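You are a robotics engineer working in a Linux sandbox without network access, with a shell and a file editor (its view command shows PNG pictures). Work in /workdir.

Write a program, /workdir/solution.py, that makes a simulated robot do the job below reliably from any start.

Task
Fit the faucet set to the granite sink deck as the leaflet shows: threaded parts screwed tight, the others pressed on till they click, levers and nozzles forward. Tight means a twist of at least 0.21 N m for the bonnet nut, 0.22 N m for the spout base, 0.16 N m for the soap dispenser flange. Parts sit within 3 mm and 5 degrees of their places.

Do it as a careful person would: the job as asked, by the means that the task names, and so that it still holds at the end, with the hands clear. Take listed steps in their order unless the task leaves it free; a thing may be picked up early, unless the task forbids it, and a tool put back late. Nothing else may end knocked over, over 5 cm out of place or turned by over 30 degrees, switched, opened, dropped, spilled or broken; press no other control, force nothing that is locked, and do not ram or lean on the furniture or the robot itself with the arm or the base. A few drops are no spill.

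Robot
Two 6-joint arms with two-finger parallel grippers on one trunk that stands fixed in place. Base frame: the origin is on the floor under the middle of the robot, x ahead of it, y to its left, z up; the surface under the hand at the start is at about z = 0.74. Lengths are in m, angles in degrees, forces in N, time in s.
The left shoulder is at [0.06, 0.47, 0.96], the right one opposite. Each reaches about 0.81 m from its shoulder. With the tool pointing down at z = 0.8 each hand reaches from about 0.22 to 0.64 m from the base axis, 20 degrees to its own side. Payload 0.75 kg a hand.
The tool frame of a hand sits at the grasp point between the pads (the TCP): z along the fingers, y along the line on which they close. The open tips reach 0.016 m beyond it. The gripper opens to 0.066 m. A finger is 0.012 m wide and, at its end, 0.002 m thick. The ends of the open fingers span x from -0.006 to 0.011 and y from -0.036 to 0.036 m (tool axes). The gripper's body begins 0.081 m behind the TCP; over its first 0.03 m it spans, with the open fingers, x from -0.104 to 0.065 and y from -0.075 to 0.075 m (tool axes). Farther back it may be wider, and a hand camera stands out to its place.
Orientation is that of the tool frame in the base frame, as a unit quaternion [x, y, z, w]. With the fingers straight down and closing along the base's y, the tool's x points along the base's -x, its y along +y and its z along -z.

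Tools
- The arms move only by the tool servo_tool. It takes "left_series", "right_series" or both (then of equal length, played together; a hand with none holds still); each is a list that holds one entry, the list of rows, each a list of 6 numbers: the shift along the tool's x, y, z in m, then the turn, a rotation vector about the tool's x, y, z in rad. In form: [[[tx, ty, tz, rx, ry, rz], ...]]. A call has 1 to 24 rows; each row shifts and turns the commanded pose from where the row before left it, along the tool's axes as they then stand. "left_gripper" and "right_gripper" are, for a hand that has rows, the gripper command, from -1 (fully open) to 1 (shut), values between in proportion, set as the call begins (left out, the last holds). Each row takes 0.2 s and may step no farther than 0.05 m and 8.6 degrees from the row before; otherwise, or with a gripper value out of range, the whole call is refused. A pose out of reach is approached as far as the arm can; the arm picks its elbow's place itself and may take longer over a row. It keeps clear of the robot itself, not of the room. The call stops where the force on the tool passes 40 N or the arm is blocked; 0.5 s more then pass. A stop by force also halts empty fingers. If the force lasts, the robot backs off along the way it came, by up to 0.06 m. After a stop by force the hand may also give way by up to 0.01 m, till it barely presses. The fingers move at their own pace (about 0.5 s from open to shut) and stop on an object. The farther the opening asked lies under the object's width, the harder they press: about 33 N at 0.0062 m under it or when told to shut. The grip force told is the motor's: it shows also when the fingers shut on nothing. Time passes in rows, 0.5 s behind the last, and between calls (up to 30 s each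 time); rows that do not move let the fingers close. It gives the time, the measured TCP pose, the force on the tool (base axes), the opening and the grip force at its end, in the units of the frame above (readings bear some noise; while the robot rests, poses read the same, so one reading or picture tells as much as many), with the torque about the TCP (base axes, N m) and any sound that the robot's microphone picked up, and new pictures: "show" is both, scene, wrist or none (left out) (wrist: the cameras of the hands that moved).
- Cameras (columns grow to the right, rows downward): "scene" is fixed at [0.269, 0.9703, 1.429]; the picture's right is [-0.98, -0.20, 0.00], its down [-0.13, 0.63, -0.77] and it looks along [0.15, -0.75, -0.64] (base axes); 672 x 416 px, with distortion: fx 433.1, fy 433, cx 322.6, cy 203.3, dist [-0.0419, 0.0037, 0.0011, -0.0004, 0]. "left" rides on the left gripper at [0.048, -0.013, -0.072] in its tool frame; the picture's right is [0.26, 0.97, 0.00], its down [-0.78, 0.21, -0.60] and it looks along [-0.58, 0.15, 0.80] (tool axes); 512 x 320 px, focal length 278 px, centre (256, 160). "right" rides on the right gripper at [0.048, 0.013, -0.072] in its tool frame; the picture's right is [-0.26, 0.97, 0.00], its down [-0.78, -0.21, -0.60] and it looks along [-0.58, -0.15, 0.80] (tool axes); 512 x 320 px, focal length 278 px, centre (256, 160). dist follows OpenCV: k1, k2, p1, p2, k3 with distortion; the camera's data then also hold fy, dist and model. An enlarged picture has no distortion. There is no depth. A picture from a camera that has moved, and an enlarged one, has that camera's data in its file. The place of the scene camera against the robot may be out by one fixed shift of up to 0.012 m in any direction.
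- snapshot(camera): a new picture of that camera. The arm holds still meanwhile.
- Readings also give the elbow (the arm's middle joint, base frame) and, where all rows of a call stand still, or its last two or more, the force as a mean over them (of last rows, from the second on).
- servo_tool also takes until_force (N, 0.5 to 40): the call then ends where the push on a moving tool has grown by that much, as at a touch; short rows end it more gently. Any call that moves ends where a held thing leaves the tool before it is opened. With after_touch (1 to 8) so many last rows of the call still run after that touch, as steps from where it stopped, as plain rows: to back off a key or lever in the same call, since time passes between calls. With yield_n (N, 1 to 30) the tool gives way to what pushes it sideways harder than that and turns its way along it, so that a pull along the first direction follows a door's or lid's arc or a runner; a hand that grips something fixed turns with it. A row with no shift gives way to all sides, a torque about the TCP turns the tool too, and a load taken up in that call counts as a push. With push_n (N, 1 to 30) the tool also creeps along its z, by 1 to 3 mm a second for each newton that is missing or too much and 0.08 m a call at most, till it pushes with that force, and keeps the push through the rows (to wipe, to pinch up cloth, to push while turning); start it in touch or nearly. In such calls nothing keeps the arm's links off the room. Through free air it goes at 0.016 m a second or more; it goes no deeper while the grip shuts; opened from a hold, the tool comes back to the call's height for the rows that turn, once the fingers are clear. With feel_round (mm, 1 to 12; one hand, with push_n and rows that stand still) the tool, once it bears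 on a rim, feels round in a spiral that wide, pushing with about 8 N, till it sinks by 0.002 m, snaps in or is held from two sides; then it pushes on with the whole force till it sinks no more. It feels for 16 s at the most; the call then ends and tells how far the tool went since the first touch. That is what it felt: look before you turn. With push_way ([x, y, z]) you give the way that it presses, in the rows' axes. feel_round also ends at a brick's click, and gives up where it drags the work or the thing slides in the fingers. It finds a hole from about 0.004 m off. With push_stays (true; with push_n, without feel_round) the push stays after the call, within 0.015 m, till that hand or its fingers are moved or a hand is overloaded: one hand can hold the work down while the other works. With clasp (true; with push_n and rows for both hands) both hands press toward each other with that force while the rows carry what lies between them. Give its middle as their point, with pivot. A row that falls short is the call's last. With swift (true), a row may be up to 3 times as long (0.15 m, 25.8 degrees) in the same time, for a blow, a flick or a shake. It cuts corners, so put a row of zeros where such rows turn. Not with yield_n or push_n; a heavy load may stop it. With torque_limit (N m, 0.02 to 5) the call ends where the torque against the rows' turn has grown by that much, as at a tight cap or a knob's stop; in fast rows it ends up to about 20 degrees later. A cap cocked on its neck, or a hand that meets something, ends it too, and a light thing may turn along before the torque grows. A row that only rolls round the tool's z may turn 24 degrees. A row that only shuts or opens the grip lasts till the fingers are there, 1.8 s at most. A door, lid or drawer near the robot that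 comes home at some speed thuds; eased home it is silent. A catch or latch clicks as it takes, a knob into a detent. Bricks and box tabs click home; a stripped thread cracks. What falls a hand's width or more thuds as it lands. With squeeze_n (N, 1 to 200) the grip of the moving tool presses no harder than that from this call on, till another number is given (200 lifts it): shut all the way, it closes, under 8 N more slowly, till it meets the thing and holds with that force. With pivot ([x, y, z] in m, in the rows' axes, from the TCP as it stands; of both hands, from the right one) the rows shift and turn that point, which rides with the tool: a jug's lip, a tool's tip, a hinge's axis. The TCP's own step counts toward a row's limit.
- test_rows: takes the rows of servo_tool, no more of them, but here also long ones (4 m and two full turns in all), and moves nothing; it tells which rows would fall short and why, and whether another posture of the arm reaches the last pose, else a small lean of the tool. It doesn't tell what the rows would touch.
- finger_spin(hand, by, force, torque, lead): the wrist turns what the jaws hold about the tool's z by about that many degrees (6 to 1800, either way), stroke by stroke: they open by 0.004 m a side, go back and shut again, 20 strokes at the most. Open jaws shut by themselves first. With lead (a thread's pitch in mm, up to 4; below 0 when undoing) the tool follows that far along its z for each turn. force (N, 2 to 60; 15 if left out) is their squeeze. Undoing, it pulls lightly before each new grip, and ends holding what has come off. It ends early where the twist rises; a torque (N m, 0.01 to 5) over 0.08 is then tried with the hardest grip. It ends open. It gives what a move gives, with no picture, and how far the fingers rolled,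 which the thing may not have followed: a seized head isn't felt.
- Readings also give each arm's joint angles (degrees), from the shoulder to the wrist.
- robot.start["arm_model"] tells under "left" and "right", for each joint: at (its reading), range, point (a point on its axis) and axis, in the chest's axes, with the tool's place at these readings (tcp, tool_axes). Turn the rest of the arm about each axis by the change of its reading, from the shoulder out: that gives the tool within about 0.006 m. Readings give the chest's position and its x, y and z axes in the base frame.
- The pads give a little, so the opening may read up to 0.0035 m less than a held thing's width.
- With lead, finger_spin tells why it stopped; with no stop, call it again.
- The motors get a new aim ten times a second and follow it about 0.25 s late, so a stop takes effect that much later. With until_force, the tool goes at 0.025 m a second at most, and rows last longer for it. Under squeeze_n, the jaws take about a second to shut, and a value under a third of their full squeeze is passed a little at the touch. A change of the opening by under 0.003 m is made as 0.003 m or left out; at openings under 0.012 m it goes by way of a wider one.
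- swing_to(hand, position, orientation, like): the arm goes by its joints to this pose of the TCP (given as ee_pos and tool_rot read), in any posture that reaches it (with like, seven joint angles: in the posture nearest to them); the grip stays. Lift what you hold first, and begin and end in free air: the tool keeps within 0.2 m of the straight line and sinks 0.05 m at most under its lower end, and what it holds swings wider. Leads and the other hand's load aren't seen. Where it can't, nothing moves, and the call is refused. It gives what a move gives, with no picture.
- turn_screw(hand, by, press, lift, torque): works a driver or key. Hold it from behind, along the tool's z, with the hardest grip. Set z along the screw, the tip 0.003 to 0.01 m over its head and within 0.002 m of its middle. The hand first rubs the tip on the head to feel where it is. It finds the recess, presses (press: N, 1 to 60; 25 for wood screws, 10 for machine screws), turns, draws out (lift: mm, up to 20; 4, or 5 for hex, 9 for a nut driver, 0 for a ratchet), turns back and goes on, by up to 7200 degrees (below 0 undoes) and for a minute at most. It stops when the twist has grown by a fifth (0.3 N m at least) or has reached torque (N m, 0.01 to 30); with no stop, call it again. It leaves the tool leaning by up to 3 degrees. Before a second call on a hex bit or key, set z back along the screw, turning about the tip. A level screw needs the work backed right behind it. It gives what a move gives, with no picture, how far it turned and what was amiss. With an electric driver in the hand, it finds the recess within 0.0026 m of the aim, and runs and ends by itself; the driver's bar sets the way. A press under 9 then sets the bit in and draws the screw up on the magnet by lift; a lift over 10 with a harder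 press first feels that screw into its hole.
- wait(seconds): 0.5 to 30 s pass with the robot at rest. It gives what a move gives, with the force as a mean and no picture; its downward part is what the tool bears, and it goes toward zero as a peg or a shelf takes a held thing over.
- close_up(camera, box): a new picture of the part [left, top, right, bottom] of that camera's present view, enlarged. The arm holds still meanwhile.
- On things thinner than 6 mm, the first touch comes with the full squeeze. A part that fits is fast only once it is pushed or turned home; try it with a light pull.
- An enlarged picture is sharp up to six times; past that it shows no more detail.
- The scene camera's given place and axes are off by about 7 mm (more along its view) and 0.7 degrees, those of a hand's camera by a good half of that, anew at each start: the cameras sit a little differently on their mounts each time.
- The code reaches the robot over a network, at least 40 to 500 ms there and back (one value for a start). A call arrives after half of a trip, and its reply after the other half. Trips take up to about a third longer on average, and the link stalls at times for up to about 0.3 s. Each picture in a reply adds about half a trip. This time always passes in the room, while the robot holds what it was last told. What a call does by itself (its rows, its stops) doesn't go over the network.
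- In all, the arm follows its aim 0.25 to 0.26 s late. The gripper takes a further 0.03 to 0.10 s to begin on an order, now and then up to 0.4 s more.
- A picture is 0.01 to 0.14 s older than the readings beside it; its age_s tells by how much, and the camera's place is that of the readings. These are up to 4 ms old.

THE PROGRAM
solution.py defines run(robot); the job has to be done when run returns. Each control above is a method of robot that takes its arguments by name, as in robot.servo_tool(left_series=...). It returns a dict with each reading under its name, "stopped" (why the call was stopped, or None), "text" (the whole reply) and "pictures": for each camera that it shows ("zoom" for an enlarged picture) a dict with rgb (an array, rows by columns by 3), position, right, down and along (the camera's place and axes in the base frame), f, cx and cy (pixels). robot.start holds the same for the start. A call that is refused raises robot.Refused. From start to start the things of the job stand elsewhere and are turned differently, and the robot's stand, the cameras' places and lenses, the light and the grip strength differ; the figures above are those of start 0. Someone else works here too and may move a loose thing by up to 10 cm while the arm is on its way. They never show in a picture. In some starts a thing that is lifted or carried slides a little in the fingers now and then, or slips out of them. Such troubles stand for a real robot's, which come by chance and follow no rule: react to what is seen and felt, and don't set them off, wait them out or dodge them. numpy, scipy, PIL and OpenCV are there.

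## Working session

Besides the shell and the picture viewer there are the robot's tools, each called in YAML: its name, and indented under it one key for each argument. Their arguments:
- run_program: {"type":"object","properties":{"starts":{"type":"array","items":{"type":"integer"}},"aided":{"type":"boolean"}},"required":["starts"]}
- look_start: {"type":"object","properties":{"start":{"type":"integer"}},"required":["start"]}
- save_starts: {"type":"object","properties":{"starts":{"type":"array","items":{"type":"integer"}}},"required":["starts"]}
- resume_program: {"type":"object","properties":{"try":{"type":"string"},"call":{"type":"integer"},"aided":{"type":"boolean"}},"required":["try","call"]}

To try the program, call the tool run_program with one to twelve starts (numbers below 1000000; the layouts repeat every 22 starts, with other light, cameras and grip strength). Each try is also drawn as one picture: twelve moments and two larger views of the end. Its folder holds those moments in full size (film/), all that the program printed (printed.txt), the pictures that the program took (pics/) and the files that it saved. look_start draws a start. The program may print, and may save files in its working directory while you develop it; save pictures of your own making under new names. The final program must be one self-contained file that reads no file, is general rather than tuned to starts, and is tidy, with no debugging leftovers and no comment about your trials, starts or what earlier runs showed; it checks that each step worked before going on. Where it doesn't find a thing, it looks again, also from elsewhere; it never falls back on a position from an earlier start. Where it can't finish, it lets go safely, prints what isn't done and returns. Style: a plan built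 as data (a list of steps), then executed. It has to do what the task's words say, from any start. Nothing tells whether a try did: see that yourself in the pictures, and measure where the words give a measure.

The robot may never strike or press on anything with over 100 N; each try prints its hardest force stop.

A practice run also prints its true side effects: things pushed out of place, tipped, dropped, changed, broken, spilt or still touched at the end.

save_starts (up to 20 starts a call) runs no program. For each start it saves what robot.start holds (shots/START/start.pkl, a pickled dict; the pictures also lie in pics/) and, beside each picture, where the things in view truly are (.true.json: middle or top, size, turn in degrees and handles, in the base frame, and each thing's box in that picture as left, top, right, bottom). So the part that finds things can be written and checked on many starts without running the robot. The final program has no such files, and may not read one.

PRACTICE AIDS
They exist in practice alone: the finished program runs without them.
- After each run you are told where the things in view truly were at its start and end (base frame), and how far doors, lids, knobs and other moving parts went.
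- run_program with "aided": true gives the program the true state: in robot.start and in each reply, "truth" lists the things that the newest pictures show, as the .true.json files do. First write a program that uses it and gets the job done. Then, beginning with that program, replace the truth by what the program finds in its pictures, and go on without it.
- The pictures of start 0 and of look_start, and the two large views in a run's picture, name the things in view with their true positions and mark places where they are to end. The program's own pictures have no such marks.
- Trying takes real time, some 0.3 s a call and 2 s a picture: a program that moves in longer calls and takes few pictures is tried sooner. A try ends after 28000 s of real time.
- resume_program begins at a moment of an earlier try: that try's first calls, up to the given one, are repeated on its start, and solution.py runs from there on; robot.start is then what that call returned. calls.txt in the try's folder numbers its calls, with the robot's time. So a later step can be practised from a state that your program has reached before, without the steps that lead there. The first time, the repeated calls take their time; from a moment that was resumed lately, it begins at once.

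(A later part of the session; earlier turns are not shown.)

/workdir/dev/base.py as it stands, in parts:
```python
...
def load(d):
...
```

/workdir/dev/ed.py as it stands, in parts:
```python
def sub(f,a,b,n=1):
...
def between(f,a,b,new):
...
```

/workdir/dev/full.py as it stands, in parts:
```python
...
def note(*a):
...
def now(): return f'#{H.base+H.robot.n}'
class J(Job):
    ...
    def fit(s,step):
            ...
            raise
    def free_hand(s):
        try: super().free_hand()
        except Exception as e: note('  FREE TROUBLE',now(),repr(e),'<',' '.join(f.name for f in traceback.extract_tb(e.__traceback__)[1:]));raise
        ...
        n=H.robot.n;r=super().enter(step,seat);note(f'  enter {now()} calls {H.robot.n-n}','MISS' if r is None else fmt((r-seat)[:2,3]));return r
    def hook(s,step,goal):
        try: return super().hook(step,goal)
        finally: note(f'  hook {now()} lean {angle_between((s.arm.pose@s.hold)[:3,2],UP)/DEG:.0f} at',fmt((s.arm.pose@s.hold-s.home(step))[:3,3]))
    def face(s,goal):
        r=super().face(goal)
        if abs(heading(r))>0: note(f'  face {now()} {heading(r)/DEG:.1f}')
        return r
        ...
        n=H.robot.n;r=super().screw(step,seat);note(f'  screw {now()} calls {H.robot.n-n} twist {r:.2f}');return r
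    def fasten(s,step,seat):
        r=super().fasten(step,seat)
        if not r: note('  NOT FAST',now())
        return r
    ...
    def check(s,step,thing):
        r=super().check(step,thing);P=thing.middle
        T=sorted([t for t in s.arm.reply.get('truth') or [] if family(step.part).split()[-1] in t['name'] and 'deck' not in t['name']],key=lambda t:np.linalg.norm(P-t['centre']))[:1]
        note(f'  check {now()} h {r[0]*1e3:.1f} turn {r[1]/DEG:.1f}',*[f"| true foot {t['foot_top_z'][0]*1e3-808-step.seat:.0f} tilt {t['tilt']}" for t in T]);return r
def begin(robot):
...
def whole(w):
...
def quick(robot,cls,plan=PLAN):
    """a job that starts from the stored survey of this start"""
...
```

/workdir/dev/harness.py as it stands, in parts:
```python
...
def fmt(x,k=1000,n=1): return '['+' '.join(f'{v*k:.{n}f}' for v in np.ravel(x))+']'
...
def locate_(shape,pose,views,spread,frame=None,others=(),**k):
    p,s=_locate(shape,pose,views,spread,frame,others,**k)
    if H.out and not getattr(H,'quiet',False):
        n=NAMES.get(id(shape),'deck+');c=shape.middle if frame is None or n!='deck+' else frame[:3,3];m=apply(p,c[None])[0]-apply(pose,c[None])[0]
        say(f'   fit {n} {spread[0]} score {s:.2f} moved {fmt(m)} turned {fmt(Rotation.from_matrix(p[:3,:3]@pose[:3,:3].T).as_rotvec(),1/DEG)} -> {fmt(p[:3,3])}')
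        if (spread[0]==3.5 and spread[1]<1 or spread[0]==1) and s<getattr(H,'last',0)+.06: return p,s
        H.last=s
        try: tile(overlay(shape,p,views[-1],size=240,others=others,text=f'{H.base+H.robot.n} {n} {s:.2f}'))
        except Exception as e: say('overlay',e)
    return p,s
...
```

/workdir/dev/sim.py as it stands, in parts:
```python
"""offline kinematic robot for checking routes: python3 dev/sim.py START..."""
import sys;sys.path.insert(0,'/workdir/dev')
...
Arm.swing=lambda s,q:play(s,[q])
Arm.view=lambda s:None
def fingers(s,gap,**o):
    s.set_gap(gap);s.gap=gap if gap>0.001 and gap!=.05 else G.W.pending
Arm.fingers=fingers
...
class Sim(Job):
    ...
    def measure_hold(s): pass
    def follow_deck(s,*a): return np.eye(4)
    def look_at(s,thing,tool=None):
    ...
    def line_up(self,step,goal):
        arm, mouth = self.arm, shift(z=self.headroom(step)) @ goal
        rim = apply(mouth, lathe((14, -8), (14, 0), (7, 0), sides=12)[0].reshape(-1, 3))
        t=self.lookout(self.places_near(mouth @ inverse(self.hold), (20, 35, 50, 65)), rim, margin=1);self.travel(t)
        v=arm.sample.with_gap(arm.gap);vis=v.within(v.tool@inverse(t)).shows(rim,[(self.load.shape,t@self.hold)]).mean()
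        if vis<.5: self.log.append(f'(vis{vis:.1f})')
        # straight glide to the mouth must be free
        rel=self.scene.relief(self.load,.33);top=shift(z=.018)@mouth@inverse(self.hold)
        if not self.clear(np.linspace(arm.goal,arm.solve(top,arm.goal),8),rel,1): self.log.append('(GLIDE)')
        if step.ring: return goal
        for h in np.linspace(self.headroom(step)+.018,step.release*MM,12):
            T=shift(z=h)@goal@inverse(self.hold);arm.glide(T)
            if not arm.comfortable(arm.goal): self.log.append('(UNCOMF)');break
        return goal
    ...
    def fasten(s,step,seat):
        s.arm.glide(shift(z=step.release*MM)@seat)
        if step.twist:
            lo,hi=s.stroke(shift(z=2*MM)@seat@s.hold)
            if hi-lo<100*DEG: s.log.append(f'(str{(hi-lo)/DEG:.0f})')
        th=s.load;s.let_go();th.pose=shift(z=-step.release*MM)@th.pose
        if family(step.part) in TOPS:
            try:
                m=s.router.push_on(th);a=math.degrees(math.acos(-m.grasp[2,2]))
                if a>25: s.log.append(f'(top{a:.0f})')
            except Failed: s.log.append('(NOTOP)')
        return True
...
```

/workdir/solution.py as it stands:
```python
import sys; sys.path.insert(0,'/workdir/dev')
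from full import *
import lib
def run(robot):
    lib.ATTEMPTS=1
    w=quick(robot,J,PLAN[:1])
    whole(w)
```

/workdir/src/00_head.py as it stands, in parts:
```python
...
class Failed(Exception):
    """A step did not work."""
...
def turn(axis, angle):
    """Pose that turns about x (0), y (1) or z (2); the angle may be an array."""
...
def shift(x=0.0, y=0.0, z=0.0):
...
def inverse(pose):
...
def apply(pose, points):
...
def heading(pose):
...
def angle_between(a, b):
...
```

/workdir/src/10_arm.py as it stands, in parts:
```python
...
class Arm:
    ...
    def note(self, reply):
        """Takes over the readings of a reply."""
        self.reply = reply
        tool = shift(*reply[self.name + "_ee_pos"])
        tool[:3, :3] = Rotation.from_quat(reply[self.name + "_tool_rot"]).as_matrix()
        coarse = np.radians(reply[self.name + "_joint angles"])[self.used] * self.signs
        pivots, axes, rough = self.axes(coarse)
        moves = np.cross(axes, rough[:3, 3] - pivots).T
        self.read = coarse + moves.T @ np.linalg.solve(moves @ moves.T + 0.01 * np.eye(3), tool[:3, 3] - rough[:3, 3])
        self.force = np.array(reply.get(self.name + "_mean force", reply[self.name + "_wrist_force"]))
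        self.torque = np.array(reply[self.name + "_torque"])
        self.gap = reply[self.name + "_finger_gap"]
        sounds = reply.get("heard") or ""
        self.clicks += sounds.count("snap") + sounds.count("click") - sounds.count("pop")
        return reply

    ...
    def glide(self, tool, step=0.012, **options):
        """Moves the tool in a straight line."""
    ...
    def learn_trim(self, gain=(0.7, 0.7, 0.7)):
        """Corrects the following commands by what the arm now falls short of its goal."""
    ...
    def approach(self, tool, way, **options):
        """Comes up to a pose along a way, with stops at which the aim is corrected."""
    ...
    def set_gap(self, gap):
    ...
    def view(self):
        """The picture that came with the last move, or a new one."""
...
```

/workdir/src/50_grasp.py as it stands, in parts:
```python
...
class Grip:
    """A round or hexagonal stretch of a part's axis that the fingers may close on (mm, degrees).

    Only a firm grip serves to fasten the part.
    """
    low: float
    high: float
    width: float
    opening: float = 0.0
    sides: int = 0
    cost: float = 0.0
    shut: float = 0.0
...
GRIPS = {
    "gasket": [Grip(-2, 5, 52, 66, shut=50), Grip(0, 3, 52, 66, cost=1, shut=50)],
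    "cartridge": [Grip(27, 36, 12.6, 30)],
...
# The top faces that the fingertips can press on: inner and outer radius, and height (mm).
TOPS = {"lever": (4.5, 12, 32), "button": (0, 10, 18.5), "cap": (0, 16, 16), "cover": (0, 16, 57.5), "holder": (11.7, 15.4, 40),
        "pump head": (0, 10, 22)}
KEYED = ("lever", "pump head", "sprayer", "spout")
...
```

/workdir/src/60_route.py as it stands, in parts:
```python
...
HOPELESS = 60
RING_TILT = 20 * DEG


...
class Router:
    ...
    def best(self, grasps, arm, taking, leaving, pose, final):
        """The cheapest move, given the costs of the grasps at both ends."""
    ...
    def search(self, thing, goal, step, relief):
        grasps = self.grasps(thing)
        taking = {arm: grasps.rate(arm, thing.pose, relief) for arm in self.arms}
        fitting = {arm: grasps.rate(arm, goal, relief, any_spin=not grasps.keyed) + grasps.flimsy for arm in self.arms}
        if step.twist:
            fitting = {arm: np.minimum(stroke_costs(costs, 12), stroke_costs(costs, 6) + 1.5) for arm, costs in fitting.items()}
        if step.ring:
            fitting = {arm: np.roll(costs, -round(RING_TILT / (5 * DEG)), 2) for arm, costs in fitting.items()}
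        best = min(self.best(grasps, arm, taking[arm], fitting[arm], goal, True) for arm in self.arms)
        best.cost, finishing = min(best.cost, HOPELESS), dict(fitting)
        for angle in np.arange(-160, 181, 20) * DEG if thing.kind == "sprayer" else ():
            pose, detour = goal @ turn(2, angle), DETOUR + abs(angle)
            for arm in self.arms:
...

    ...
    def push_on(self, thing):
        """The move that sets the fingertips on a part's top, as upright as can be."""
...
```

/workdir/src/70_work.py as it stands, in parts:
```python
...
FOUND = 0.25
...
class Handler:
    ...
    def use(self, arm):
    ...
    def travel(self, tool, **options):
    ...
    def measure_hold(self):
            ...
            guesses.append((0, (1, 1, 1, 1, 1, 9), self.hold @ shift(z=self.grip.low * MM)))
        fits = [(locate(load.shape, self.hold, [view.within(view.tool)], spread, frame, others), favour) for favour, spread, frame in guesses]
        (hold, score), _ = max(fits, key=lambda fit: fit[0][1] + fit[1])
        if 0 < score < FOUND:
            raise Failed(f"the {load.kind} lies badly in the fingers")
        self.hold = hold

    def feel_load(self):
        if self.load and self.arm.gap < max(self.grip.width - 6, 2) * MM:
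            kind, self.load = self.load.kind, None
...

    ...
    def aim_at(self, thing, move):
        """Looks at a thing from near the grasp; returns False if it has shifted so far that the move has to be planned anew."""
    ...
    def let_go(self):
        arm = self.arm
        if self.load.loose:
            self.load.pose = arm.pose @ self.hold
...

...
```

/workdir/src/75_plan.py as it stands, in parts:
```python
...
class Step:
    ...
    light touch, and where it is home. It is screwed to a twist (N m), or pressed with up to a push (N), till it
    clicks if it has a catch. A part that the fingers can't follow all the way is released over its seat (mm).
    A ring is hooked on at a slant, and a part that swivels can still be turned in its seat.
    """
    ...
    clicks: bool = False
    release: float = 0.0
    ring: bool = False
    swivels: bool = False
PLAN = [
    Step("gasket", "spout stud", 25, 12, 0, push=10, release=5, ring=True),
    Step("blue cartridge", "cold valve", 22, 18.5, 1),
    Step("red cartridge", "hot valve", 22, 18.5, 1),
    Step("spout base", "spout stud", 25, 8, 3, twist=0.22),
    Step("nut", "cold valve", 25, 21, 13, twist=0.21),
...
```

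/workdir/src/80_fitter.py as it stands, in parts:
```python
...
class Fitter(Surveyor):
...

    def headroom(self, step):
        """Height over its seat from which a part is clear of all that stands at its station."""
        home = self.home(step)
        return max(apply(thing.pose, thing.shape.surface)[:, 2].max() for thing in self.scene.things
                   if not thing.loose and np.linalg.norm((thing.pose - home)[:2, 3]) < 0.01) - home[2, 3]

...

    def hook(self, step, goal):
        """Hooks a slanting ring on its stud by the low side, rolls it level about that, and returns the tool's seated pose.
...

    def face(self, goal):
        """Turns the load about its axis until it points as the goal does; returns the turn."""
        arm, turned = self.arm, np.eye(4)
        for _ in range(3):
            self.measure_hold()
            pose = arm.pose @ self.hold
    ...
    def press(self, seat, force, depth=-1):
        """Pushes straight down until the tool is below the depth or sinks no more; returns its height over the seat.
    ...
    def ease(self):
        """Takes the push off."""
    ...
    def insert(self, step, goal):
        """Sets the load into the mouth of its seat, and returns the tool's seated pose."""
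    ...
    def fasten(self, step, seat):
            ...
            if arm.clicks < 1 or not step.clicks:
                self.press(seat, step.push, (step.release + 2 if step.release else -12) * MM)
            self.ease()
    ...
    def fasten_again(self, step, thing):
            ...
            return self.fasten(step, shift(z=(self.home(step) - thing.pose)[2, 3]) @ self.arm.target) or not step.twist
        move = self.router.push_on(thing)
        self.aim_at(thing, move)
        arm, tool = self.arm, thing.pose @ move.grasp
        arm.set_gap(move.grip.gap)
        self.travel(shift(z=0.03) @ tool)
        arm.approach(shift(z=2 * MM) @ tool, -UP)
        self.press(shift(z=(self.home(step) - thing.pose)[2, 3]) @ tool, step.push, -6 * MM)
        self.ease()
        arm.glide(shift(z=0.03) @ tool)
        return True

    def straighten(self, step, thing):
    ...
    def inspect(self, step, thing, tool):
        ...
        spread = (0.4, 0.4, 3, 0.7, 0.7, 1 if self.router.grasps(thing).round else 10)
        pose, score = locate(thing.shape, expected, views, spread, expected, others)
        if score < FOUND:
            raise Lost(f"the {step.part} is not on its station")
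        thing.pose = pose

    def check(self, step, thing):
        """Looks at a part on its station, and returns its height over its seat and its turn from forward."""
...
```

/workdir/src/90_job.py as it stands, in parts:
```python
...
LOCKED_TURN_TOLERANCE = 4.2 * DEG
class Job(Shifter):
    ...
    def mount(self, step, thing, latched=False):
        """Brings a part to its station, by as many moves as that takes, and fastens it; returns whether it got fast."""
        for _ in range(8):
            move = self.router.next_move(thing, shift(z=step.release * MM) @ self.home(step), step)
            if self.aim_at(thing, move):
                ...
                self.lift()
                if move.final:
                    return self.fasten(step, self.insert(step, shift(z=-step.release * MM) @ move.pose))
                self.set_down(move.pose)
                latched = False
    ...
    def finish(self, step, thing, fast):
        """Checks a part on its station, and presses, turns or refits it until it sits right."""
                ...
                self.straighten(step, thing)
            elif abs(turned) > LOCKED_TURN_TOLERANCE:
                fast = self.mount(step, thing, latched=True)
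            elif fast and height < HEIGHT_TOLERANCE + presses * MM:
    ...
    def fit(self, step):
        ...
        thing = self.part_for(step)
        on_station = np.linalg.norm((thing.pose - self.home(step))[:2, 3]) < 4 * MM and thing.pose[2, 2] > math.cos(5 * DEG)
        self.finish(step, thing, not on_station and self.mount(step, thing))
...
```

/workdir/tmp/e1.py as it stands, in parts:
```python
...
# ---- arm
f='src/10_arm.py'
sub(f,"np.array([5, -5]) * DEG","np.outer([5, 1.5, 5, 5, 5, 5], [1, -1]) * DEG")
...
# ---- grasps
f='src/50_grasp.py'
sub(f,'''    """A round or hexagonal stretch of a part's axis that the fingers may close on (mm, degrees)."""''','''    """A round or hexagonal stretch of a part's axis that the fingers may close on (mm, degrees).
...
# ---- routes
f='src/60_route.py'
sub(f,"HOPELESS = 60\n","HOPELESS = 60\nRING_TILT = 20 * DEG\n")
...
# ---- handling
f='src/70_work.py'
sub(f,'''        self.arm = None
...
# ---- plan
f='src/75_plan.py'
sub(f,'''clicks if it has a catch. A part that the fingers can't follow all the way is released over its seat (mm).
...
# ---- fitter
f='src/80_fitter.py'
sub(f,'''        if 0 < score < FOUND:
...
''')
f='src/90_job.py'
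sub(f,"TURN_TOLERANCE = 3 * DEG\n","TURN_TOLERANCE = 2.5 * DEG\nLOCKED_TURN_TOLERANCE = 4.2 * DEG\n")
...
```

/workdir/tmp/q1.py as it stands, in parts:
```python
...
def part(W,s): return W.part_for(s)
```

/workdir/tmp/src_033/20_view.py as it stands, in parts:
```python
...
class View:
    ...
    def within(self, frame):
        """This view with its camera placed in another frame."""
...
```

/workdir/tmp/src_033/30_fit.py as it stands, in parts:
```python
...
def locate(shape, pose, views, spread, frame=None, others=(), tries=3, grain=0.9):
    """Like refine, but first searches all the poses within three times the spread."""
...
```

```bash
cd /workdir; cat runs/017_start1/solution.py | head -50; python3 - <<'EOF'
import sys;sys.path.insert(0,'dev')
from base import load
import glob
for d in ('runs/016_start1','runs/017_start1'):
    L=load(d)
    for i,(a,k,r) in enumerate(L[:14]):
        if a=='servo_tool': print(d[5:8],i,{x:y for x,y in k.items() if 'series' not in x},r['left_finger_gap'],r['right_finger_gap'],r['left_grip_force'],r['right_grip_force'],r['stopped'])
EOF
ls runs/016_start1 runs/017_start1
```

```text
import sys; sys.path.insert(0,'/workdir/dev')
from harness import *
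def run(robot):
    robot=start(robot);w=worker1(robot,Fitter);sc=w.scene
    try:
        step=Step('gasket','spout stud',0,25,release=5);th,m=bring(w,step);wide(w.arm.view());goal=w.line_up(step,m.pose);wide(w.arm.view())
        seat=w.enter(goal@inverse(w.hold),(step.entry-step.seat)*MM);say('pressed to',w.press(seat,8,.003)*1e3);wide(w.arm.view());say(truth(w,'gasket'))
        w.let_go();check(w,step,th);say(truth(w,'gasket'));th.pose=w.home(step);th.loose=False;snap(w,'gasket')
        for step in(Step('blue cartridge','cold valve',2.4,22),Step('red cartridge','hot valve',2.4,22)):
            th,m=bring(w,step);goal=w.line_up(step,m.pose);seat=w.enter(goal@inverse(w.hold),(step.entry-step.seat)*MM);say('pressed to',w.press(seat,27)*1e3);w.let_go();check(w,step,th);th.pose=w.home(step);th.loose=False
        snap(w,'carts')
        step=Step('nut','hot valve',13,58,.21);th,m=bring(w,step);goal=w.line_up(step,m.pose);wide(w.arm.view());seat=w.enter(goal@inverse(w.hold),(step.entry-step.seat)*MM);say('pressed to',w.press(seat,2)*1e3);wide(w.arm.view());say(truth(w,'nut'));snap(w,'nut')
        say(fmt(w.stroke(w.arm.pose@w.hold),1/DEG,0))
        say('real',time.time()-H.t0)
    finally: flush()
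016 3 {'right_gripper': 0.09090909090909094, 'show': 'wrist'} 0.066 0.0299 0.0 0.2 None
016 5 {'right_gripper': 0.09090909090909094, 'show': 'none'} 0.066 0.0299 0.1 0.0 None
016 6 {'right_gripper': 0.09090909090909094, 'show': 'none'} 0.066 0.0299 0.1 0.1 None
016 7 {'right_gripper': 0.09090909090909094, 'show': 'none'} 0.066 0.0299 0.1 0.1 None
016 8 {'right_gripper': 1.0} 0.066 0.0116 0.1 32.9 None
016 9 {'right_gripper': 1.0, 'show': 'wrist'} 0.066 0.0116 0.1 33.1 None
016 11 {'right_gripper': 1.0, 'show': 'none'} 0.066 0.0116 0.0 33.1 None
016 12 {'right_gripper': 1.0, 'show': 'none'} 0.066 0.0116 0.0 32.9 None
016 13 {'right_gripper': 1.0, 'show': 'none'} 0.066 0.0116 0.1 33.0 None
017 3 {'right_gripper': -1.0, 'show': 'wrist'} 0.066 0.066 0.0 0.0 None
017 5 {'right_gripper': -1.0, 'show': 'none'} 0.066 0.066 0.1 0.1 None
017 6 {'right_gripper': -1.0, 'show': 'none'} 0.066 0.066 0.1 0.1 None
017 7 {'right_gripper': -1.0, 'show': 'none'} 0.066 0.066 0.2 0.2 None
017 8 {'right_gripper': 1.0} 0.066 0.0354 0.0 28.8 None
017 9 {'right_gripper': 1.0, 'show': 'wrist'} 0.066 0.0354 0.1 28.5 None
017 11 {'right_gripper': 1.0, 'show': 'none'} 0.066 0.0354 0.1 28.6 None
017 12 {'right_gripper': 1.0, 'show': 'none'} 0.066 0.0354 0.1 28.8 None
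017 13 {'right_gripper': 1.0, 'show': 'none'} 0.066 0.0354 0.1 28.6 None
runs/016_start1:
calls.txt
film
film.png
log.pkl
out.txt
pics
printed.txt
sheet00.jpg
snap_carts.pkl
solution.py

runs/017_start1:
calls.txt
film
film.png
log.pkl
out.txt
pics
printed.txt
sheet00.jpg
snap_gasket.pkl
solution.py
```

View /workdir/runs/017_start1/sheet00.jpg

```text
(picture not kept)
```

```bash
cd /workdir; python3 - <<'EOF'
import sys;sys.path.insert(0,'dev')
from base import load
import glob,numpy as np
for d in sorted(glob.glob('runs/035_*')):
    L=load(d);T=[[t for t in r.get('truth') or [] if 'gasket' in t['name'] or 'deck' in t['name']] for a,k,r in L if isinstance(r,dict)]
    T=[t for t in T if len(t)==2][-1];dk,g=T;y=np.radians(dk['yaw']);stud=np.array(dk['centre'][:2])-.04*np.array([np.cos(y),np.sin(y)])
    print(d,g['centre'],g['tilt'],g['foot_top_z'],(np.array(g['centre'][:2])-stud)*1e3)
print(g)
EOF
cat tmp/simC.txt | tail -n +8
```

```text
runs/035_start0 [0.617, 0.141, 0.83] 12 [0.822, 0.837] [ 1.3019 -1.0061]
runs/035_start10 [0.585, 0.14, 0.809] 0 [0.808, 0.811] [ 0.6981 -0.9939]
runs/035_start14 [0.528, 0.076, 0.828] 30 [0.814, 0.843] [-1.396  -0.9756]
runs/035_start16 [0.486, 0.056, 0.827] 16 [0.816, 0.839] [-0.3019  0.0061]
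runs/035_start3 [0.448, -0.161, 0.787] 0 [0.786, 0.789] [ -83.1252 -383.7018]
runs/035_start7 [0.598, -0.03, 0.809] 0 [0.808, 0.811] [-1.396   0.0244]
{'name': 'spout gasket', 'centre': [0.598, -0.03, 0.809], 'size': [0.052, 0.052, 0.003], 'yaw': -156.0, 'tilt': 0, 'foot_top_z': [0.808, 0.811]}
== 5 cap: [air gap body]l1 (DRAG -1 [-34 -3] 12 True) l2 3s; cover: r7> l4 8s; pump: r4 (vis0.0) (look0.6) 2s; pump head: [holder]r0 (DRAG 1 [-14 -2] 7 True) l10> r1 10s; sprayer: [cover]l1 (DRAG -1 [34 0] -5 True) l13> r10 r0 38s; 522 calls 89 s

== 6 red cartridge: r4> l0 2s; nut: [cold lever]r3> [pump head]l4> [cap]l3> [hot lever]l4> [soap stud]r1 (DRAG 1 [-43 6] -16 True) [cover]r4> [air gap body]l0 (DRAG -1 [-24 5] -7 True) r17> l1 22s; escutcheon: r5> l1 3s; cover: r9> l5 7s; pump head: [holder]r0 (DRAG 1 [43 1] 8 True) [cover]l1 (DRAG -1 [23 2] -0 True) r1 5s; sprayer: l14> r10 r1 39s; 
```

```bash
cd /workdir; cat > tmp/e2.py <<'EOF'
import sys;sys.path.insert(0,'dev')
from ed import *
F='src/80_fitter.py'
between(F,'    def hook(self, step, goal):','    def face(self, goal):','''    def drop_on(self, step, goal):
        """Centres a ring just over its stud and lets it fall, since it would tip in the fingers at the least touch."""
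        arm, mouth = self.arm, shift(z=(step.entry - step.seat) * MM) @ goal
        for height in (22, 15, 10, 6):
            arm.glide(shift(z=height * MM) @ mouth @ inverse(self.hold), step=0.006, show="wrist" if height == 10 else "none")
            if height == 10:
                self.measure_hold()
            arm.learn_trim((0.6, 0.6, 0.6))
        for allowed in np.linspace(0.35, 1.2, 18) * MM:
            arm.glide(shift(z=3 * MM) @ mouth @ inverse(self.hold))
            miss = (arm.pose @ self.hold - mouth)[:3, 3]
            if np.linalg.norm(miss[:2]) < allowed and miss[2] < 4.5 * MM:
                break
            arm.learn_trim((0.6, 0.6, 0.4))
        self.let_go()
        return True

''')
between(F,'        if step.ring:\n            closing','        for _ in range(3):\n            goal = self.line_up','')
sub(F,'''                self.press(seat, step.push, (step.release + 2 if step.release else -12) * MM)''','''                self.press(seat, step.push, -12 * MM)''')
sub(F,'''        move = self.router.push_on(thing)
        self.aim_at(thing, move)
        arm, tool = self.arm, thing.pose @ move.grasp
        arm.set_gap(move.grip.gap)
        self.travel(shift(z=0.03) @ tool)
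        arm.approach(shift(z=2 * MM) @ tool, -UP)
        self.press(shift(z=(self.home(step) - thing.pose)[2, 3]) @ tool, step.push, -6 * MM)
        self.ease()
        arm.glide(shift(z=0.03) @ tool)
        return True
''','''        top = apply(thing.pose, thing.shape.surface)[:, 2].max() - thing.shape.high[2] - self.home(step)[2, 3]
        thing.pose = self.seated(step, thing)
        move = self.router.push_on(thing)
        self.use(move.arm)
        arm = self.arm
        self.follow_deck([self.look_at(thing, shift(z=top) @ thing.pose @ move.grasp)], thing.middle, [(thing.shape, shift(z=top) @ thing.pose)])
        seat = self.seated(step, thing) @ move.grasp
        arm.set_gap(move.grip.gap)
        self.travel(shift(z=top + 0.03) @ seat)
        arm.approach(shift(z=top + 2 * MM) @ seat, -UP)
        self.press(seat, step.push, -6 * MM)
        self.ease()
        arm.glide(shift(z=top + 0.03) @ seat)
        return True
''')
sub(F,'''        home = self.home(step)
        expected = home @ turn(2, heading(inverse(home) @ thing.pose))
''','''        expected = self.seated(step, thing)
''')
sub(F,'''        pose, score = locate(thing.shape, expected, views, spread, expected, others)
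        if score < FOUND:
''','''        pose, score = locate(thing.shape, expected, views, spread, expected, others)
        if step.ring:
            cocked = shift(z=16 * MM) @ expected
            pose, score = max((pose, score), locate(thing.shape, cocked, views, (1, 1, 4, 11, 11, 0.1), cocked, others, 6), key=lambda fit: fit[1])
        if score < FOUND:
''')
sub(F,'''    def headroom(self, step):''','''    def seated(self, step, thing):
        """The pose of a part in its seat, turned as it is now."""
        home = self.home(step)
        return home @ turn(2, heading(inverse(home) @ thing.pose))

    def in_line(self, step, thing):
        """Whether a part is on its station, and so straight that a push can bring it home."""
        offset = np.linalg.norm((thing.pose - self.home(step))[:2, 3])
        return offset < 4 * MM and angle_between(thing.pose[:3, 2], UP) < (20 if step.ring else 5) * DEG

    def headroom(self, step):''')
J='src/90_job.py'
sub(J,'shift(z=step.release * MM) @ self.home(step), step)','shift(z=step.entry * step.ring * MM) @ self.home(step), step)')
sub(J,'''                if move.final:
                    return self.fasten(step, self.insert(step, shift(z=-step.release * MM) @ move.pose))
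''','''                if move.final and step.ring:
                    return self.drop_on(step, self.line_up(step, shift(z=-step.entry * MM) @ move.pose))
                if move.final:
                    return self.fasten(step, self.insert(step, move.pose))
''')
sub(J,'''            elif abs(turned) > LOCKED_TURN_TOLERANCE:
                fast = self.mount(step, thing, latched=True)''','''            elif abs(turned) > LOCKED_TURN_TOLERANCE or not self.in_line(step, thing):
                fast = self.mount(step, thing, latched=step.clicks)''')
between(J,'        on_station = np.linalg.norm','    def free_hand','''        self.finish(step, thing, not self.in_line(step, thing) and self.mount(step, thing))
        thing.pose, thing.loose = self.seated(step, thing), False

''')
P='src/75_plan.py'
sub(P,'''A part that the fingers can't follow all the way is released over its seat (mm).
    A ring is hooked on at a slant, and a part that swivels can still be turned in its seat.''','''A ring is dropped over its stud, and a part that swivels can still be turned in its seat.''')
sub(P,"    release: float = 0.0\n","")
sub(P,"push=10, release=5, ring=True","push=12, ring=True")
R='src/60_route.py'
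sub(R,"RING_TILT = 20 * DEG\n","")
between(R,"        if step.ring:\n","        best = min(self.best(grasps, arm, taking[arm], fitting[arm], goal, True)","")
G='src/50_grasp.py'
sub(G,'[Grip(-2, 5, 52, 66, shut=50), Grip(0, 3, 52, 66, cost=1, shut=50)]','[Grip(-2, 5, 52, 66, shut=48), Grip(0, 3, 52, 66, cost=1, shut=48)]')
sub(G,'''TOPS = {"lever"''','''TOPS = {"gasket": (14, 26, 3), "lever"''')
sub(G,'''"cover": (0, 16, 57.5), "holder": (11.7, 15.4, 40),
        "pump head"''','''"cover": (0, 16, 57.5),
        "holder": (11.7, 15.4, 40), "pump head"''')
sub(G,"Only a firm grip serves to fasten the part.","Only a firm grip serves to fasten the part. On a soft part the fingers are shut no farther than given.")
W='src/70_work.py'
sub(W,'''        fits = [(locate(load.shape, self.hold, [view.within(view.tool)], spread, frame, others), favour) for favour, spread, frame in guesses]
        (hold, score), _ = max(fits, key=lambda fit: fit[0][1] + fit[1])
        if 0 < score < FOUND:
            raise Failed(f"the {load.kind} lies badly in the fingers")
        self.hold = hold
''','''        squashed = np.diag([1, arm.gap / (self.grip.width * MM) if self.grip.shut else 1, 1, 1]) @ self.hold
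        fits = [(locate(load.shape, squashed, [view.within(view.tool)], spread, frame, others), favour) for favour, spread, frame in guesses]
        (fitted, score), _ = max(fits, key=lambda fit: fit[0][1] + fit[1])
        if 0 < score < FOUND:
            raise Failed(f"the {load.kind} lies badly in the fingers")
        self.hold = fitted @ inverse(squashed) @ self.hold
''')
sub(W,'''        if self.load and self.arm.gap < max(self.grip.width - 6, 2) * MM:''','''        arm = self.arm
        if self.load and (arm.squeeze < 0.6 if self.grip.shut else arm.gap < max(self.grip.width - 6, 2) * MM):''')
sub('src/10_arm.py','''        self.gap = reply[self.name + "_finger_gap"]''','''        self.gap, self.squeeze = reply[self.name + "_finger_gap"], reply[self.name + "_grip_force"]''')
between('dev/full.py',"    def hook(s,step,goal):","    def face(s,goal):","""    def let_go(s):
        if s.load.kind=='gasket':
            P=s.arm.pose@s.hold;note(f'  drop {now()} lean {angle_between(P[:3,2],UP)/DEG:.1f} at',fmt((P-s.home(PLAN[0]))[:3,3]),'squeeze',s.arm.squeeze,'gap',s.arm.gap)
        super().let_go()
""")
sub('dev/full.py',"""turn {r[1]/DEG:.1f}'""","""turn {r[1]/DEG:.1f} lean {angle_between(thing.pose[:3,2],UP)/DEG:.0f}'""")
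sub('dev/harness.py',"turned {fmt(Rotation.from_matrix(p[:3,:3]@pose[:3,:3].T).as_rotvec(),1/DEG)}","turned {fmt(Rotation.from_matrix((p@inverse(pose))[:3,:3]).as_rotvec(),1/DEG)}")
S='dev/sim.py'
between(S,"    def hook(s,step,goal):","    def fasten(s,step,seat):","""    def drop_on(s,step,goal):
        s.arm.glide(shift(z=.028)@goal@inverse(s.hold));th=s.load;s.let_go();th.pose=s.home(step);s.router.push_on(th);return True
""")
sub(S,"step.release*MM,12)","0,12)");sub(S,"shift(z=step.release*MM)@seat","seat");sub(S,";th.pose=shift(z=-step.release*MM)@th.pose","")
sub(S,"Arm.view=lambda s:None","Arm.view=lambda s:None\nArm.squeeze=property(lambda s:5,lambda s,v:None)")
sub(S,"gap!=.05","gap!=.048");sub(S,"g!=.05","g!=.048")
EOF
python3 tmp/e2.py; grep -n "release" src/*.py dev/*.py; cat > solution.py <<'EOF'
import sys; sys.path.insert(0,'/workdir/dev')
from full import *
import lib
def run(robot):
    lib.ATTEMPTS=1
    w=quick(robot,J,PLAN[:1])
    whole(w)
EOF
cat tmp/simC.txt | tail -n +10
```

```text
== 6 red cartridge: r4> l0 2s; nut: [cold lever]r3> [pump head]l4> [cap]l3> [hot lever]l4> [soap stud]r1 (DRAG 1 [-43 6] -16 True) [cover]r4> [air gap body]l0 (DRAG -1 [-24 5] -7 True) r17> l1 22s; escutcheon: r5> l1 3s; cover: r9> l5 7s; pump head: [holder]r0 (DRAG 1 [43 1] 8 True) [cover]l1 (DRAG -1 [23 2] -0 True) r1 5s; sprayer: l14> r10 r1 39s; 607 calls 103 s

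== 7 spout base: r4 (str35) 1s; nut: l2 (str85) 1s; cold lever: r1 (top25) 3s; hot lever: l2 (top30) 4s; blue button: r1 (top25) 1s; red button: r4 (top30) 1s; pump: r6 12s; 
```

run_program:
  starts: [3,7,16,14,0,5]
  aided: true

```text
start 3: the program ran to its end; ended at 56 s after 33 calls; force stops 0; side effects: none; picture: runs/036_start3/film.png
truly, at the start (base frame, m): granite sink deck middle [0.536, 0.183, 0.791], turned -83.0 degrees; red faucet cartridge middle [0.562, -0.131, 0.796], turned -88.0 degrees; handle escutcheon middle [0.334, 0.518, 0.758], turned -167.0 degrees; blue faucet cartridge middle [0.565, -0.187, 0.796], turned -88.0 degrees; handle escutcheon middle [0.315, 0.044, 0.758], turned -87.0 degrees; spout gasket middle [0.447, -0.164, 0.787], turned -88.0 degrees; soap pump middle [0.309, -0.066, 0.748], turned -19.0 degrees; side sprayer middle [0.499, 0.662, 0.754], turned -30.0 degrees; bonnet nut middle [0.397, 0.304, 0.748], turned 96.0 degrees; hot lever handle middle [0.361, 0.678, 0.756], turned 46.0 degrees; red index button middle [0.506, -0.134, 0.779], turned -88.0 degrees; bonnet nut middle [0.415, 0.39, 0.748], turned -52.0 degrees; cold lever handle middle [0.383, 0.14, 0.756], turned 31.0 degrees; blue index button middle [0.509, -0.19, 0.779], turned -88.0 degrees; spout base middle [0.303, 0.206, 0.76], turned -89.0 degrees; gooseneck spout middle [0.547, 0.519, 0.848], turned -88.0 degrees
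truly, at the end (base frame, m): granite sink deck middle [0.536, 0.183, 0.791], turned -83.0 degrees; red faucet cartridge middle [0.562, -0.133, 0.796], turned -88.0 degrees; handle escutcheon middle [0.334, 0.518, 0.758], turned -167.0 degrees; blue faucet cartridge middle [0.565, -0.189, 0.796], turned -88.0 degrees; handle escutcheon middle [0.315, 0.044, 0.758], turned -87.0 degrees; spout gasket middle [0.532, 0.222, 0.809], turned 4.0 degrees; soap pump middle [0.309, -0.066, 0.748], turned -19.0 degrees; side sprayer middle [0.499, 0.662, 0.754], turned -30.0 degrees; bonnet nut middle [0.397, 0.304, 0.748], turned 96.0 degrees; hot lever handle middle [0.361, 0.678, 0.756], turned 46.0 degrees; red index button middle [0.507, -0.135, 0.779], turned -88.0 degrees; bonnet nut middle [0.415, 0.39, 0.748], turned -52.0 degrees; cold lever handle middle [0.383, 0.14, 0.756], turned 31.0 degrees; blue index button middle [0.509, -0.191, 0.779], turned -88.0 degrees; spout base middle [0.303, 0.206, 0.76], turned -89.0 degrees; gooseneck spout middle [0.547, 0.519, 0.848], turned -88.0 degrees

start 7: the program ran to its end; ended at 57 s after 36 calls; force stops 0; side effects: none; picture: runs/036_start7/film.png
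truly, at the start (base frame, m): granite sink deck middle [0.598, -0.07, 0.791], turned -92.0 degrees; red faucet cartridge middle [0.537, -0.352, 0.796], turned -90.0 degrees; handle escutcheon middle [0.383, 0.26, 0.758], turned 81.0 degrees; blue faucet cartridge middle [0.537, -0.408, 0.796], turned -90.0 degrees; handle escutcheon middle [0.392, -0.275, 0.758], turned 164.0 degrees; spout gasket middle [0.42, -0.38, 0.787], turned -90.0 degrees; soap pump middle [0.589, -0.492, 0.748], turned 167.0 degrees; side sprayer middle [0.358, 0.375, 0.754], turned -3.0 degrees; bonnet nut middle [0.338, 0.187, 0.748], turned -24.0 degrees; hot lever handle middle [0.471, 0.449, 0.756], turned -169.0 degrees; red index button middle [0.481, -0.352, 0.779], turned -90.0 degrees; bonnet nut middle [0.37, -0.111, 0.748], turned -99.0 degrees; cold lever handle middle [0.459, -0.131, 0.756], turned -10.0 degrees; blue index button middle [0.481, -0.408, 0.779], turned -90.0 degrees; spout base middle [0.365, 0.107, 0.76], turned 90.0 degrees; gooseneck spout middle [0.597, 0.267, 0.848], turned -83.0 degrees
truly, at the end (base frame, m): granite sink deck middle [0.598, -0.07, 0.791], turned -92.0 degrees; red faucet cartridge middle [0.537, -0.352, 0.796], turned -90.0 degrees; handle escutcheon middle [0.383, 0.26, 0.758], turned 81.0 degrees; blue faucet cartridge middle [0.537, -0.408, 0.796], turned -90.0 degrees; handle escutcheon middle [0.392, -0.275, 0.758], turned 164.0 degrees; spout gasket middle [0.599, -0.03, 0.809], turned -144.0 degrees; soap pump middle [0.589, -0.492, 0.748], turned 167.0 degrees; side sprayer middle [0.358, 0.375, 0.754], turned -3.0 degrees; bonnet nut middle [0.338, 0.187, 0.748], turned -24.0 degrees; hot lever handle middle [0.471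, 0.449, 0.756], turned -169.0 degrees; red index button middle [0.481, -0.352, 0.779], turned -90.0 degrees; bonnet nut middle [0.37, -0.111, 0.748], turned -99.0 degrees; cold lever handle middle [0.459, -0.131, 0.756], turned -10.0 degrees; blue index button middle [0.481, -0.408, 0.779], turned -90.0 degrees; spout base middle [0.365, 0.107, 0.76], turned 90.0 degrees; gooseneck spout middle [0.597, 0.267, 0.848], turned -83.0 degrees

start 16: the program ran to its end; ended at 59 s after 29 calls; force stops 0; side effects: none; picture: runs/036_start16/film.png
truly, at the start (base frame, m): granite sink deck middle [0.487, 0.016, 0.791], turned -89.0 degrees; red faucet cartridge middle [0.487, -0.302, 0.796], turned -90.0 degrees; handle escutcheon middle [0.287, 0.011, 0.758], turned 23.0 degrees; blue faucet cartridge middle [0.487, -0.358, 0.796], turned -90.0 degrees; handle escutcheon middle [0.281, -0.194, 0.758], turned 108.0 degrees; spout gasket middle [0.37, -0.33, 0.787], turned -90.0 degrees; soap pump middle [0.63, -0.364, 0.748], turned -179.0 degrees; side sprayer middle [0.372, 0.442, 0.754], turned 2.0 degrees; bonnet nut middle [0.269, 0.252, 0.748], turned -175.0 degrees; hot lever handle middle [0.359, 0.263, 0.756], turned -28.0 degrees; red index button middle [0.431, -0.302, 0.779], turned -90.0 degrees; bonnet nut middle [0.289, -0.126, 0.748], turned 89.0 degrees; cold lever handle middle [0.286, -0.378, 0.756], turned 2.0 degrees; blue index button middle [0.431, -0.358, 0.779], turned -90.0 degrees; spout base middle [0.272, 0.105, 0.76], turned -90.0 degrees; gooseneck spout middle [0.539, 0.382, 0.848], turned -89.0 degrees
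truly, at the end (base frame, m): granite sink deck middle [0.487, 0.016, 0.791], turned -89.0 degrees; red faucet cartridge middle [0.487, -0.302, 0.796], turned -90.0 degrees; blue faucet cartridge middle [0.487, -0.358, 0.796], turned -90.0 degrees; handle escutcheon middle [0.281, -0.194, 0.758], turned 108.0 degrees; spout gasket middle [0.486, 0.055, 0.809], turned -145.0 degrees; soap pump middle [0.63, -0.364, 0.748], turned -179.0 degrees; side sprayer middle [0.372, 0.442, 0.754], turned 2.0 degrees; bonnet nut middle [0.269, 0.252, 0.748], turned -175.0 degrees; hot lever handle middle [0.359, 0.263, 0.756], turned -28.0 degrees; red index button middle [0.431, -0.302, 0.779], turned -90.0 degrees; bonnet nut middle [0.289, -0.126, 0.748], turned 89.0 degrees; cold lever handle middle [0.286, -0.378, 0.756], turned 2.0 degrees; blue index button middle [0.431, -0.358, 0.779], turned -90.0 degrees; spout base middle [0.272, 0.105, 0.76], turned -90.0 degrees; gooseneck spout middle [0.539, 0.382, 0.848], turned -89.0 degrees; soap dispenser flange middle [0.608, -0.164, 0.752], turned -58.0 degrees

start 14: the program ran to its end; ended at 57 s after 37 calls; force stops 0; side effects: none; picture: runs/036_start14/film.png
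truly, at the start (base frame, m): granite sink deck middle [0.528, 0.037, 0.791], turned -92.0 degrees; red faucet cartridge middle [0.487, -0.302, 0.796], turned -90.0 degrees; handle escutcheon middle [0.454, 0.517, 0.758], turned -165.0 degrees; blue faucet cartridge middle [0.487, -0.358, 0.796], turned -90.0 degrees; handle escutcheon middle [0.3, -0.195, 0.758], turned 137.0 degrees; spout gasket middle [0.37, -0.33, 0.787], turned -90.0 degrees; soap pump middle [0.492, -0.442, 0.748], turned -90.0 degrees; side sprayer middle [0.269, 0.297, 0.754], turned -136.0 degrees; bonnet nut middle [0.381, 0.406, 0.748], turned -87.0 degrees; hot lever handle middle [0.348, 0.244, 0.756], turned 6.0 degrees; red index button middle [0.431, -0.302, 0.779], turned -90.0 degrees; bonnet nut middle [0.291, -0.08, 0.748], turned -8.0 degrees; cold lever handle middle [0.406, -0.186, 0.756], turned 55.0 degrees; blue index button middle [0.431, -0.358, 0.779], turned -90.0 degrees; gooseneck spout middle [0.578, 0.4, 0.848], turned -83.0 degrees; soap dispenser flange middle [0.284, -0.298, 0.752], turned -58.0 degrees
truly, at the end (base frame, m): granite sink deck middle [0.528, 0.037, 0.791], turned -92.0 degrees; red faucet cartridge middle [0.487, -0.302, 0.796], turned -90.0 degrees; handle escutcheon middle [0.454, 0.517, 0.758], turned -165.0 degrees; blue faucet cartridge middle [0.487, -0.358, 0.796], turned -90.0 degrees; handle escutcheon middle [0.3, -0.195, 0.758], turned 137.0 degrees; spout gasket middle [0.526, 0.075, 0.828], turned -56.0 degrees; soap pump middle [0.492, -0.442, 0.748], turned -90.0 degrees; side sprayer middle [0.269, 0.297, 0.754], turned -136.0 degrees; bonnet nut middle [0.381, 0.406, 0.748], turned -87.0 degrees; hot lever handle middle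 [0.348, 0.244, 0.756], turned 6.0 degrees; bonnet nut middle [0.291, -0.08, 0.748], turned -8.0 degrees; cold lever handle middle [0.406, -0.186, 0.756], turned 55.0 degrees; spout base middle [0.304, 0.08, 0.76], turned -172.0 degrees; gooseneck spout middle [0.578, 0.4, 0.848], turned -83.0 degrees; soap dispenser flange middle [0.284, -0.298, 0.752], turned -58.0 degrees; soap pump head middle [0.356, 0.152, 0.751], turned -104.0 degrees

start 0: the program ran to its end; ended at 62 s after 34 calls; force stops 0; side effects: none; picture: runs/036_start0/film.png
truly, at the start (base frame, m): granite sink deck middle [0.615, 0.182, 0.791], turned 91.0 degrees; red faucet cartridge middle [0.498, -0.139, 0.796], turned -86.0 degrees; handle escutcheon middle [0.33, 0.446, 0.758], turned -55.0 degrees; blue faucet cartridge middle [0.502, -0.195, 0.796], turned -86.0 degrees; handle escutcheon middle [0.309, -0.009, 0.758], turned 180.0 degrees; spout gasket middle [0.383, -0.174, 0.787], turned -86.0 degrees; soap pump middle [0.468, -0.317, 0.748], turned 33.0 degrees; side sprayer middle [0.343, 0.552, 0.754], turned 39.0 degrees; bonnet nut middle [0.482, 0.012, 0.748], turned 140.0 degrees; hot lever handle middle [0.409, 0.396, 0.756], turned 167.0 degrees; red index button middle [0.442, -0.143, 0.779], turned -86.0 degrees; bonnet nut middle [0.378, 0.0, 0.748], turned -85.0 degrees; cold lever handle middle [0.455, 0.124, 0.756], turned 143.0 degrees; blue index button middle [0.446, -0.199, 0.779], turned -86.0 degrees; spout base middle [0.368, 0.254, 0.76], turned 39.0 degrees; gooseneck spout middle [0.585, 0.524, 0.848], turned -88.0 degrees
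truly, at the end (base frame, m): granite sink deck middle [0.615, 0.182, 0.791], turned 91.0 degrees; red faucet cartridge middle [0.498, -0.139, 0.796], turned -86.0 degrees; handle escutcheon middle [0.33, 0.446, 0.758], turned -55.0 degrees; blue faucet cartridge middle [0.502, -0.195, 0.796], turned -86.0 degrees; handle escutcheon middle [0.309, -0.009, 0.758], turned 180.0 degrees; spout gasket middle [0.617, 0.143, 0.828], turned -10.0 degrees; soap pump middle [0.468, -0.317, 0.748], turned 33.0 degrees; side sprayer middle [0.343, 0.552, 0.754], turned 39.0 degrees; bonnet nut middle [0.482, 0.012, 0.748], turned 140.0 degrees; hot lever handle middle [0.409, 0.396, 0.756], turned 167.0 degrees; red index button middle [0.442, -0.143, 0.779], turned -86.0 degrees; bonnet nut middle [0.378, 0.0, 0.748], turned -85.0 degrees; cold lever handle middle [0.455, 0.124, 0.756], turned 143.0 degrees; blue index button middle [0.446, -0.199, 0.779], turned -86.0 degrees; spout base middle [0.368, 0.254, 0.76], turned 39.0 degrees; gooseneck spout middle [0.585, 0.524, 0.848], turned -88.0 degrees

start 5: the program ran to its end; ended at 59 s after 30 calls; force stops 0; side effects: none; picture: runs/036_start5/film.png
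truly, at the start (base frame, m): granite sink deck middle [0.505, 0.015, 0.791], turned -90.0 degrees; red faucet cartridge middle [0.465, -0.344, 0.796], turned -89.0 degrees; handle escutcheon middle [0.403, 0.269, 0.758], turned -95.0 degrees; blue faucet cartridge middle [0.466, -0.4, 0.796], turned -89.0 degrees; handle escutcheon middle [0.317, -0.155, 0.758], turned -50.0 degrees; spout gasket middle [0.349, -0.375, 0.787], turned -89.0 degrees; soap pump middle [0.301, -0.265, 0.748], turned -162.0 degrees; side sprayer middle [0.453, 0.48, 0.754], turned -23.0 degrees; bonnet nut middle [0.299, 0.4, 0.748], turned 59.0 degrees; hot lever handle middle [0.38, 0.18, 0.756], turned -171.0 degrees; red index button middle [0.409, -0.345, 0.779], turned -89.0 degrees; bonnet nut middle [0.279, -0.079, 0.748], turned 92.0 degrees; cold lever handle middle [0.402, -0.096, 0.756], turned 180.0 degrees; blue index button middle [0.41, -0.401, 0.779], turned -89.0 degrees; spout base middle [0.301, 0.222, 0.76], turned 43.0 degrees; gooseneck spout middle [0.494, 0.36, 0.848], turned -90.0 degrees
truly, at the end (base frame, m): granite sink deck middle [0.505, 0.015, 0.791], turned -90.0 degrees; red faucet cartridge middle [0.465, -0.344, 0.796], turned -89.0 degrees; handle escutcheon middle [0.403, 0.269, 0.758], turned -95.0 degrees; blue faucet cartridge middle [0.466, -0.4, 0.796], turned -89.0 degrees; handle escutcheon middle [0.317, -0.155, 0.758], turned -50.0 degrees; spout gasket middle [0.504, 0.055, 0.828], turned -119.0 degrees; soap pump middle [0.301, -0.265, 0.748], turned -162.0 degrees; side sprayer middle [0.453, 0.48, 0.754], turned -23.0 degrees; bonnet nut middle [0.299, 0.4, 0.748], turned 59.0 degrees; hot lever handle middle [0.38, 0.18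, 0.756], turned -171.0 degrees; red index button middle [0.409, -0.345, 0.779], turned -89.0 degrees; bonnet nut middle [0.279, -0.079, 0.748], turned 92.0 degrees; cold lever handle middle [0.402, -0.096, 0.756], turned 180.0 degrees; blue index button middle [0.41, -0.401, 0.779], turned -89.0 degrees; spout base middle [0.301, 0.222, 0.76], turned 43.0 degrees; gooseneck spout middle [0.494, 0.36, 0.848], turned -90.0 degrees
```

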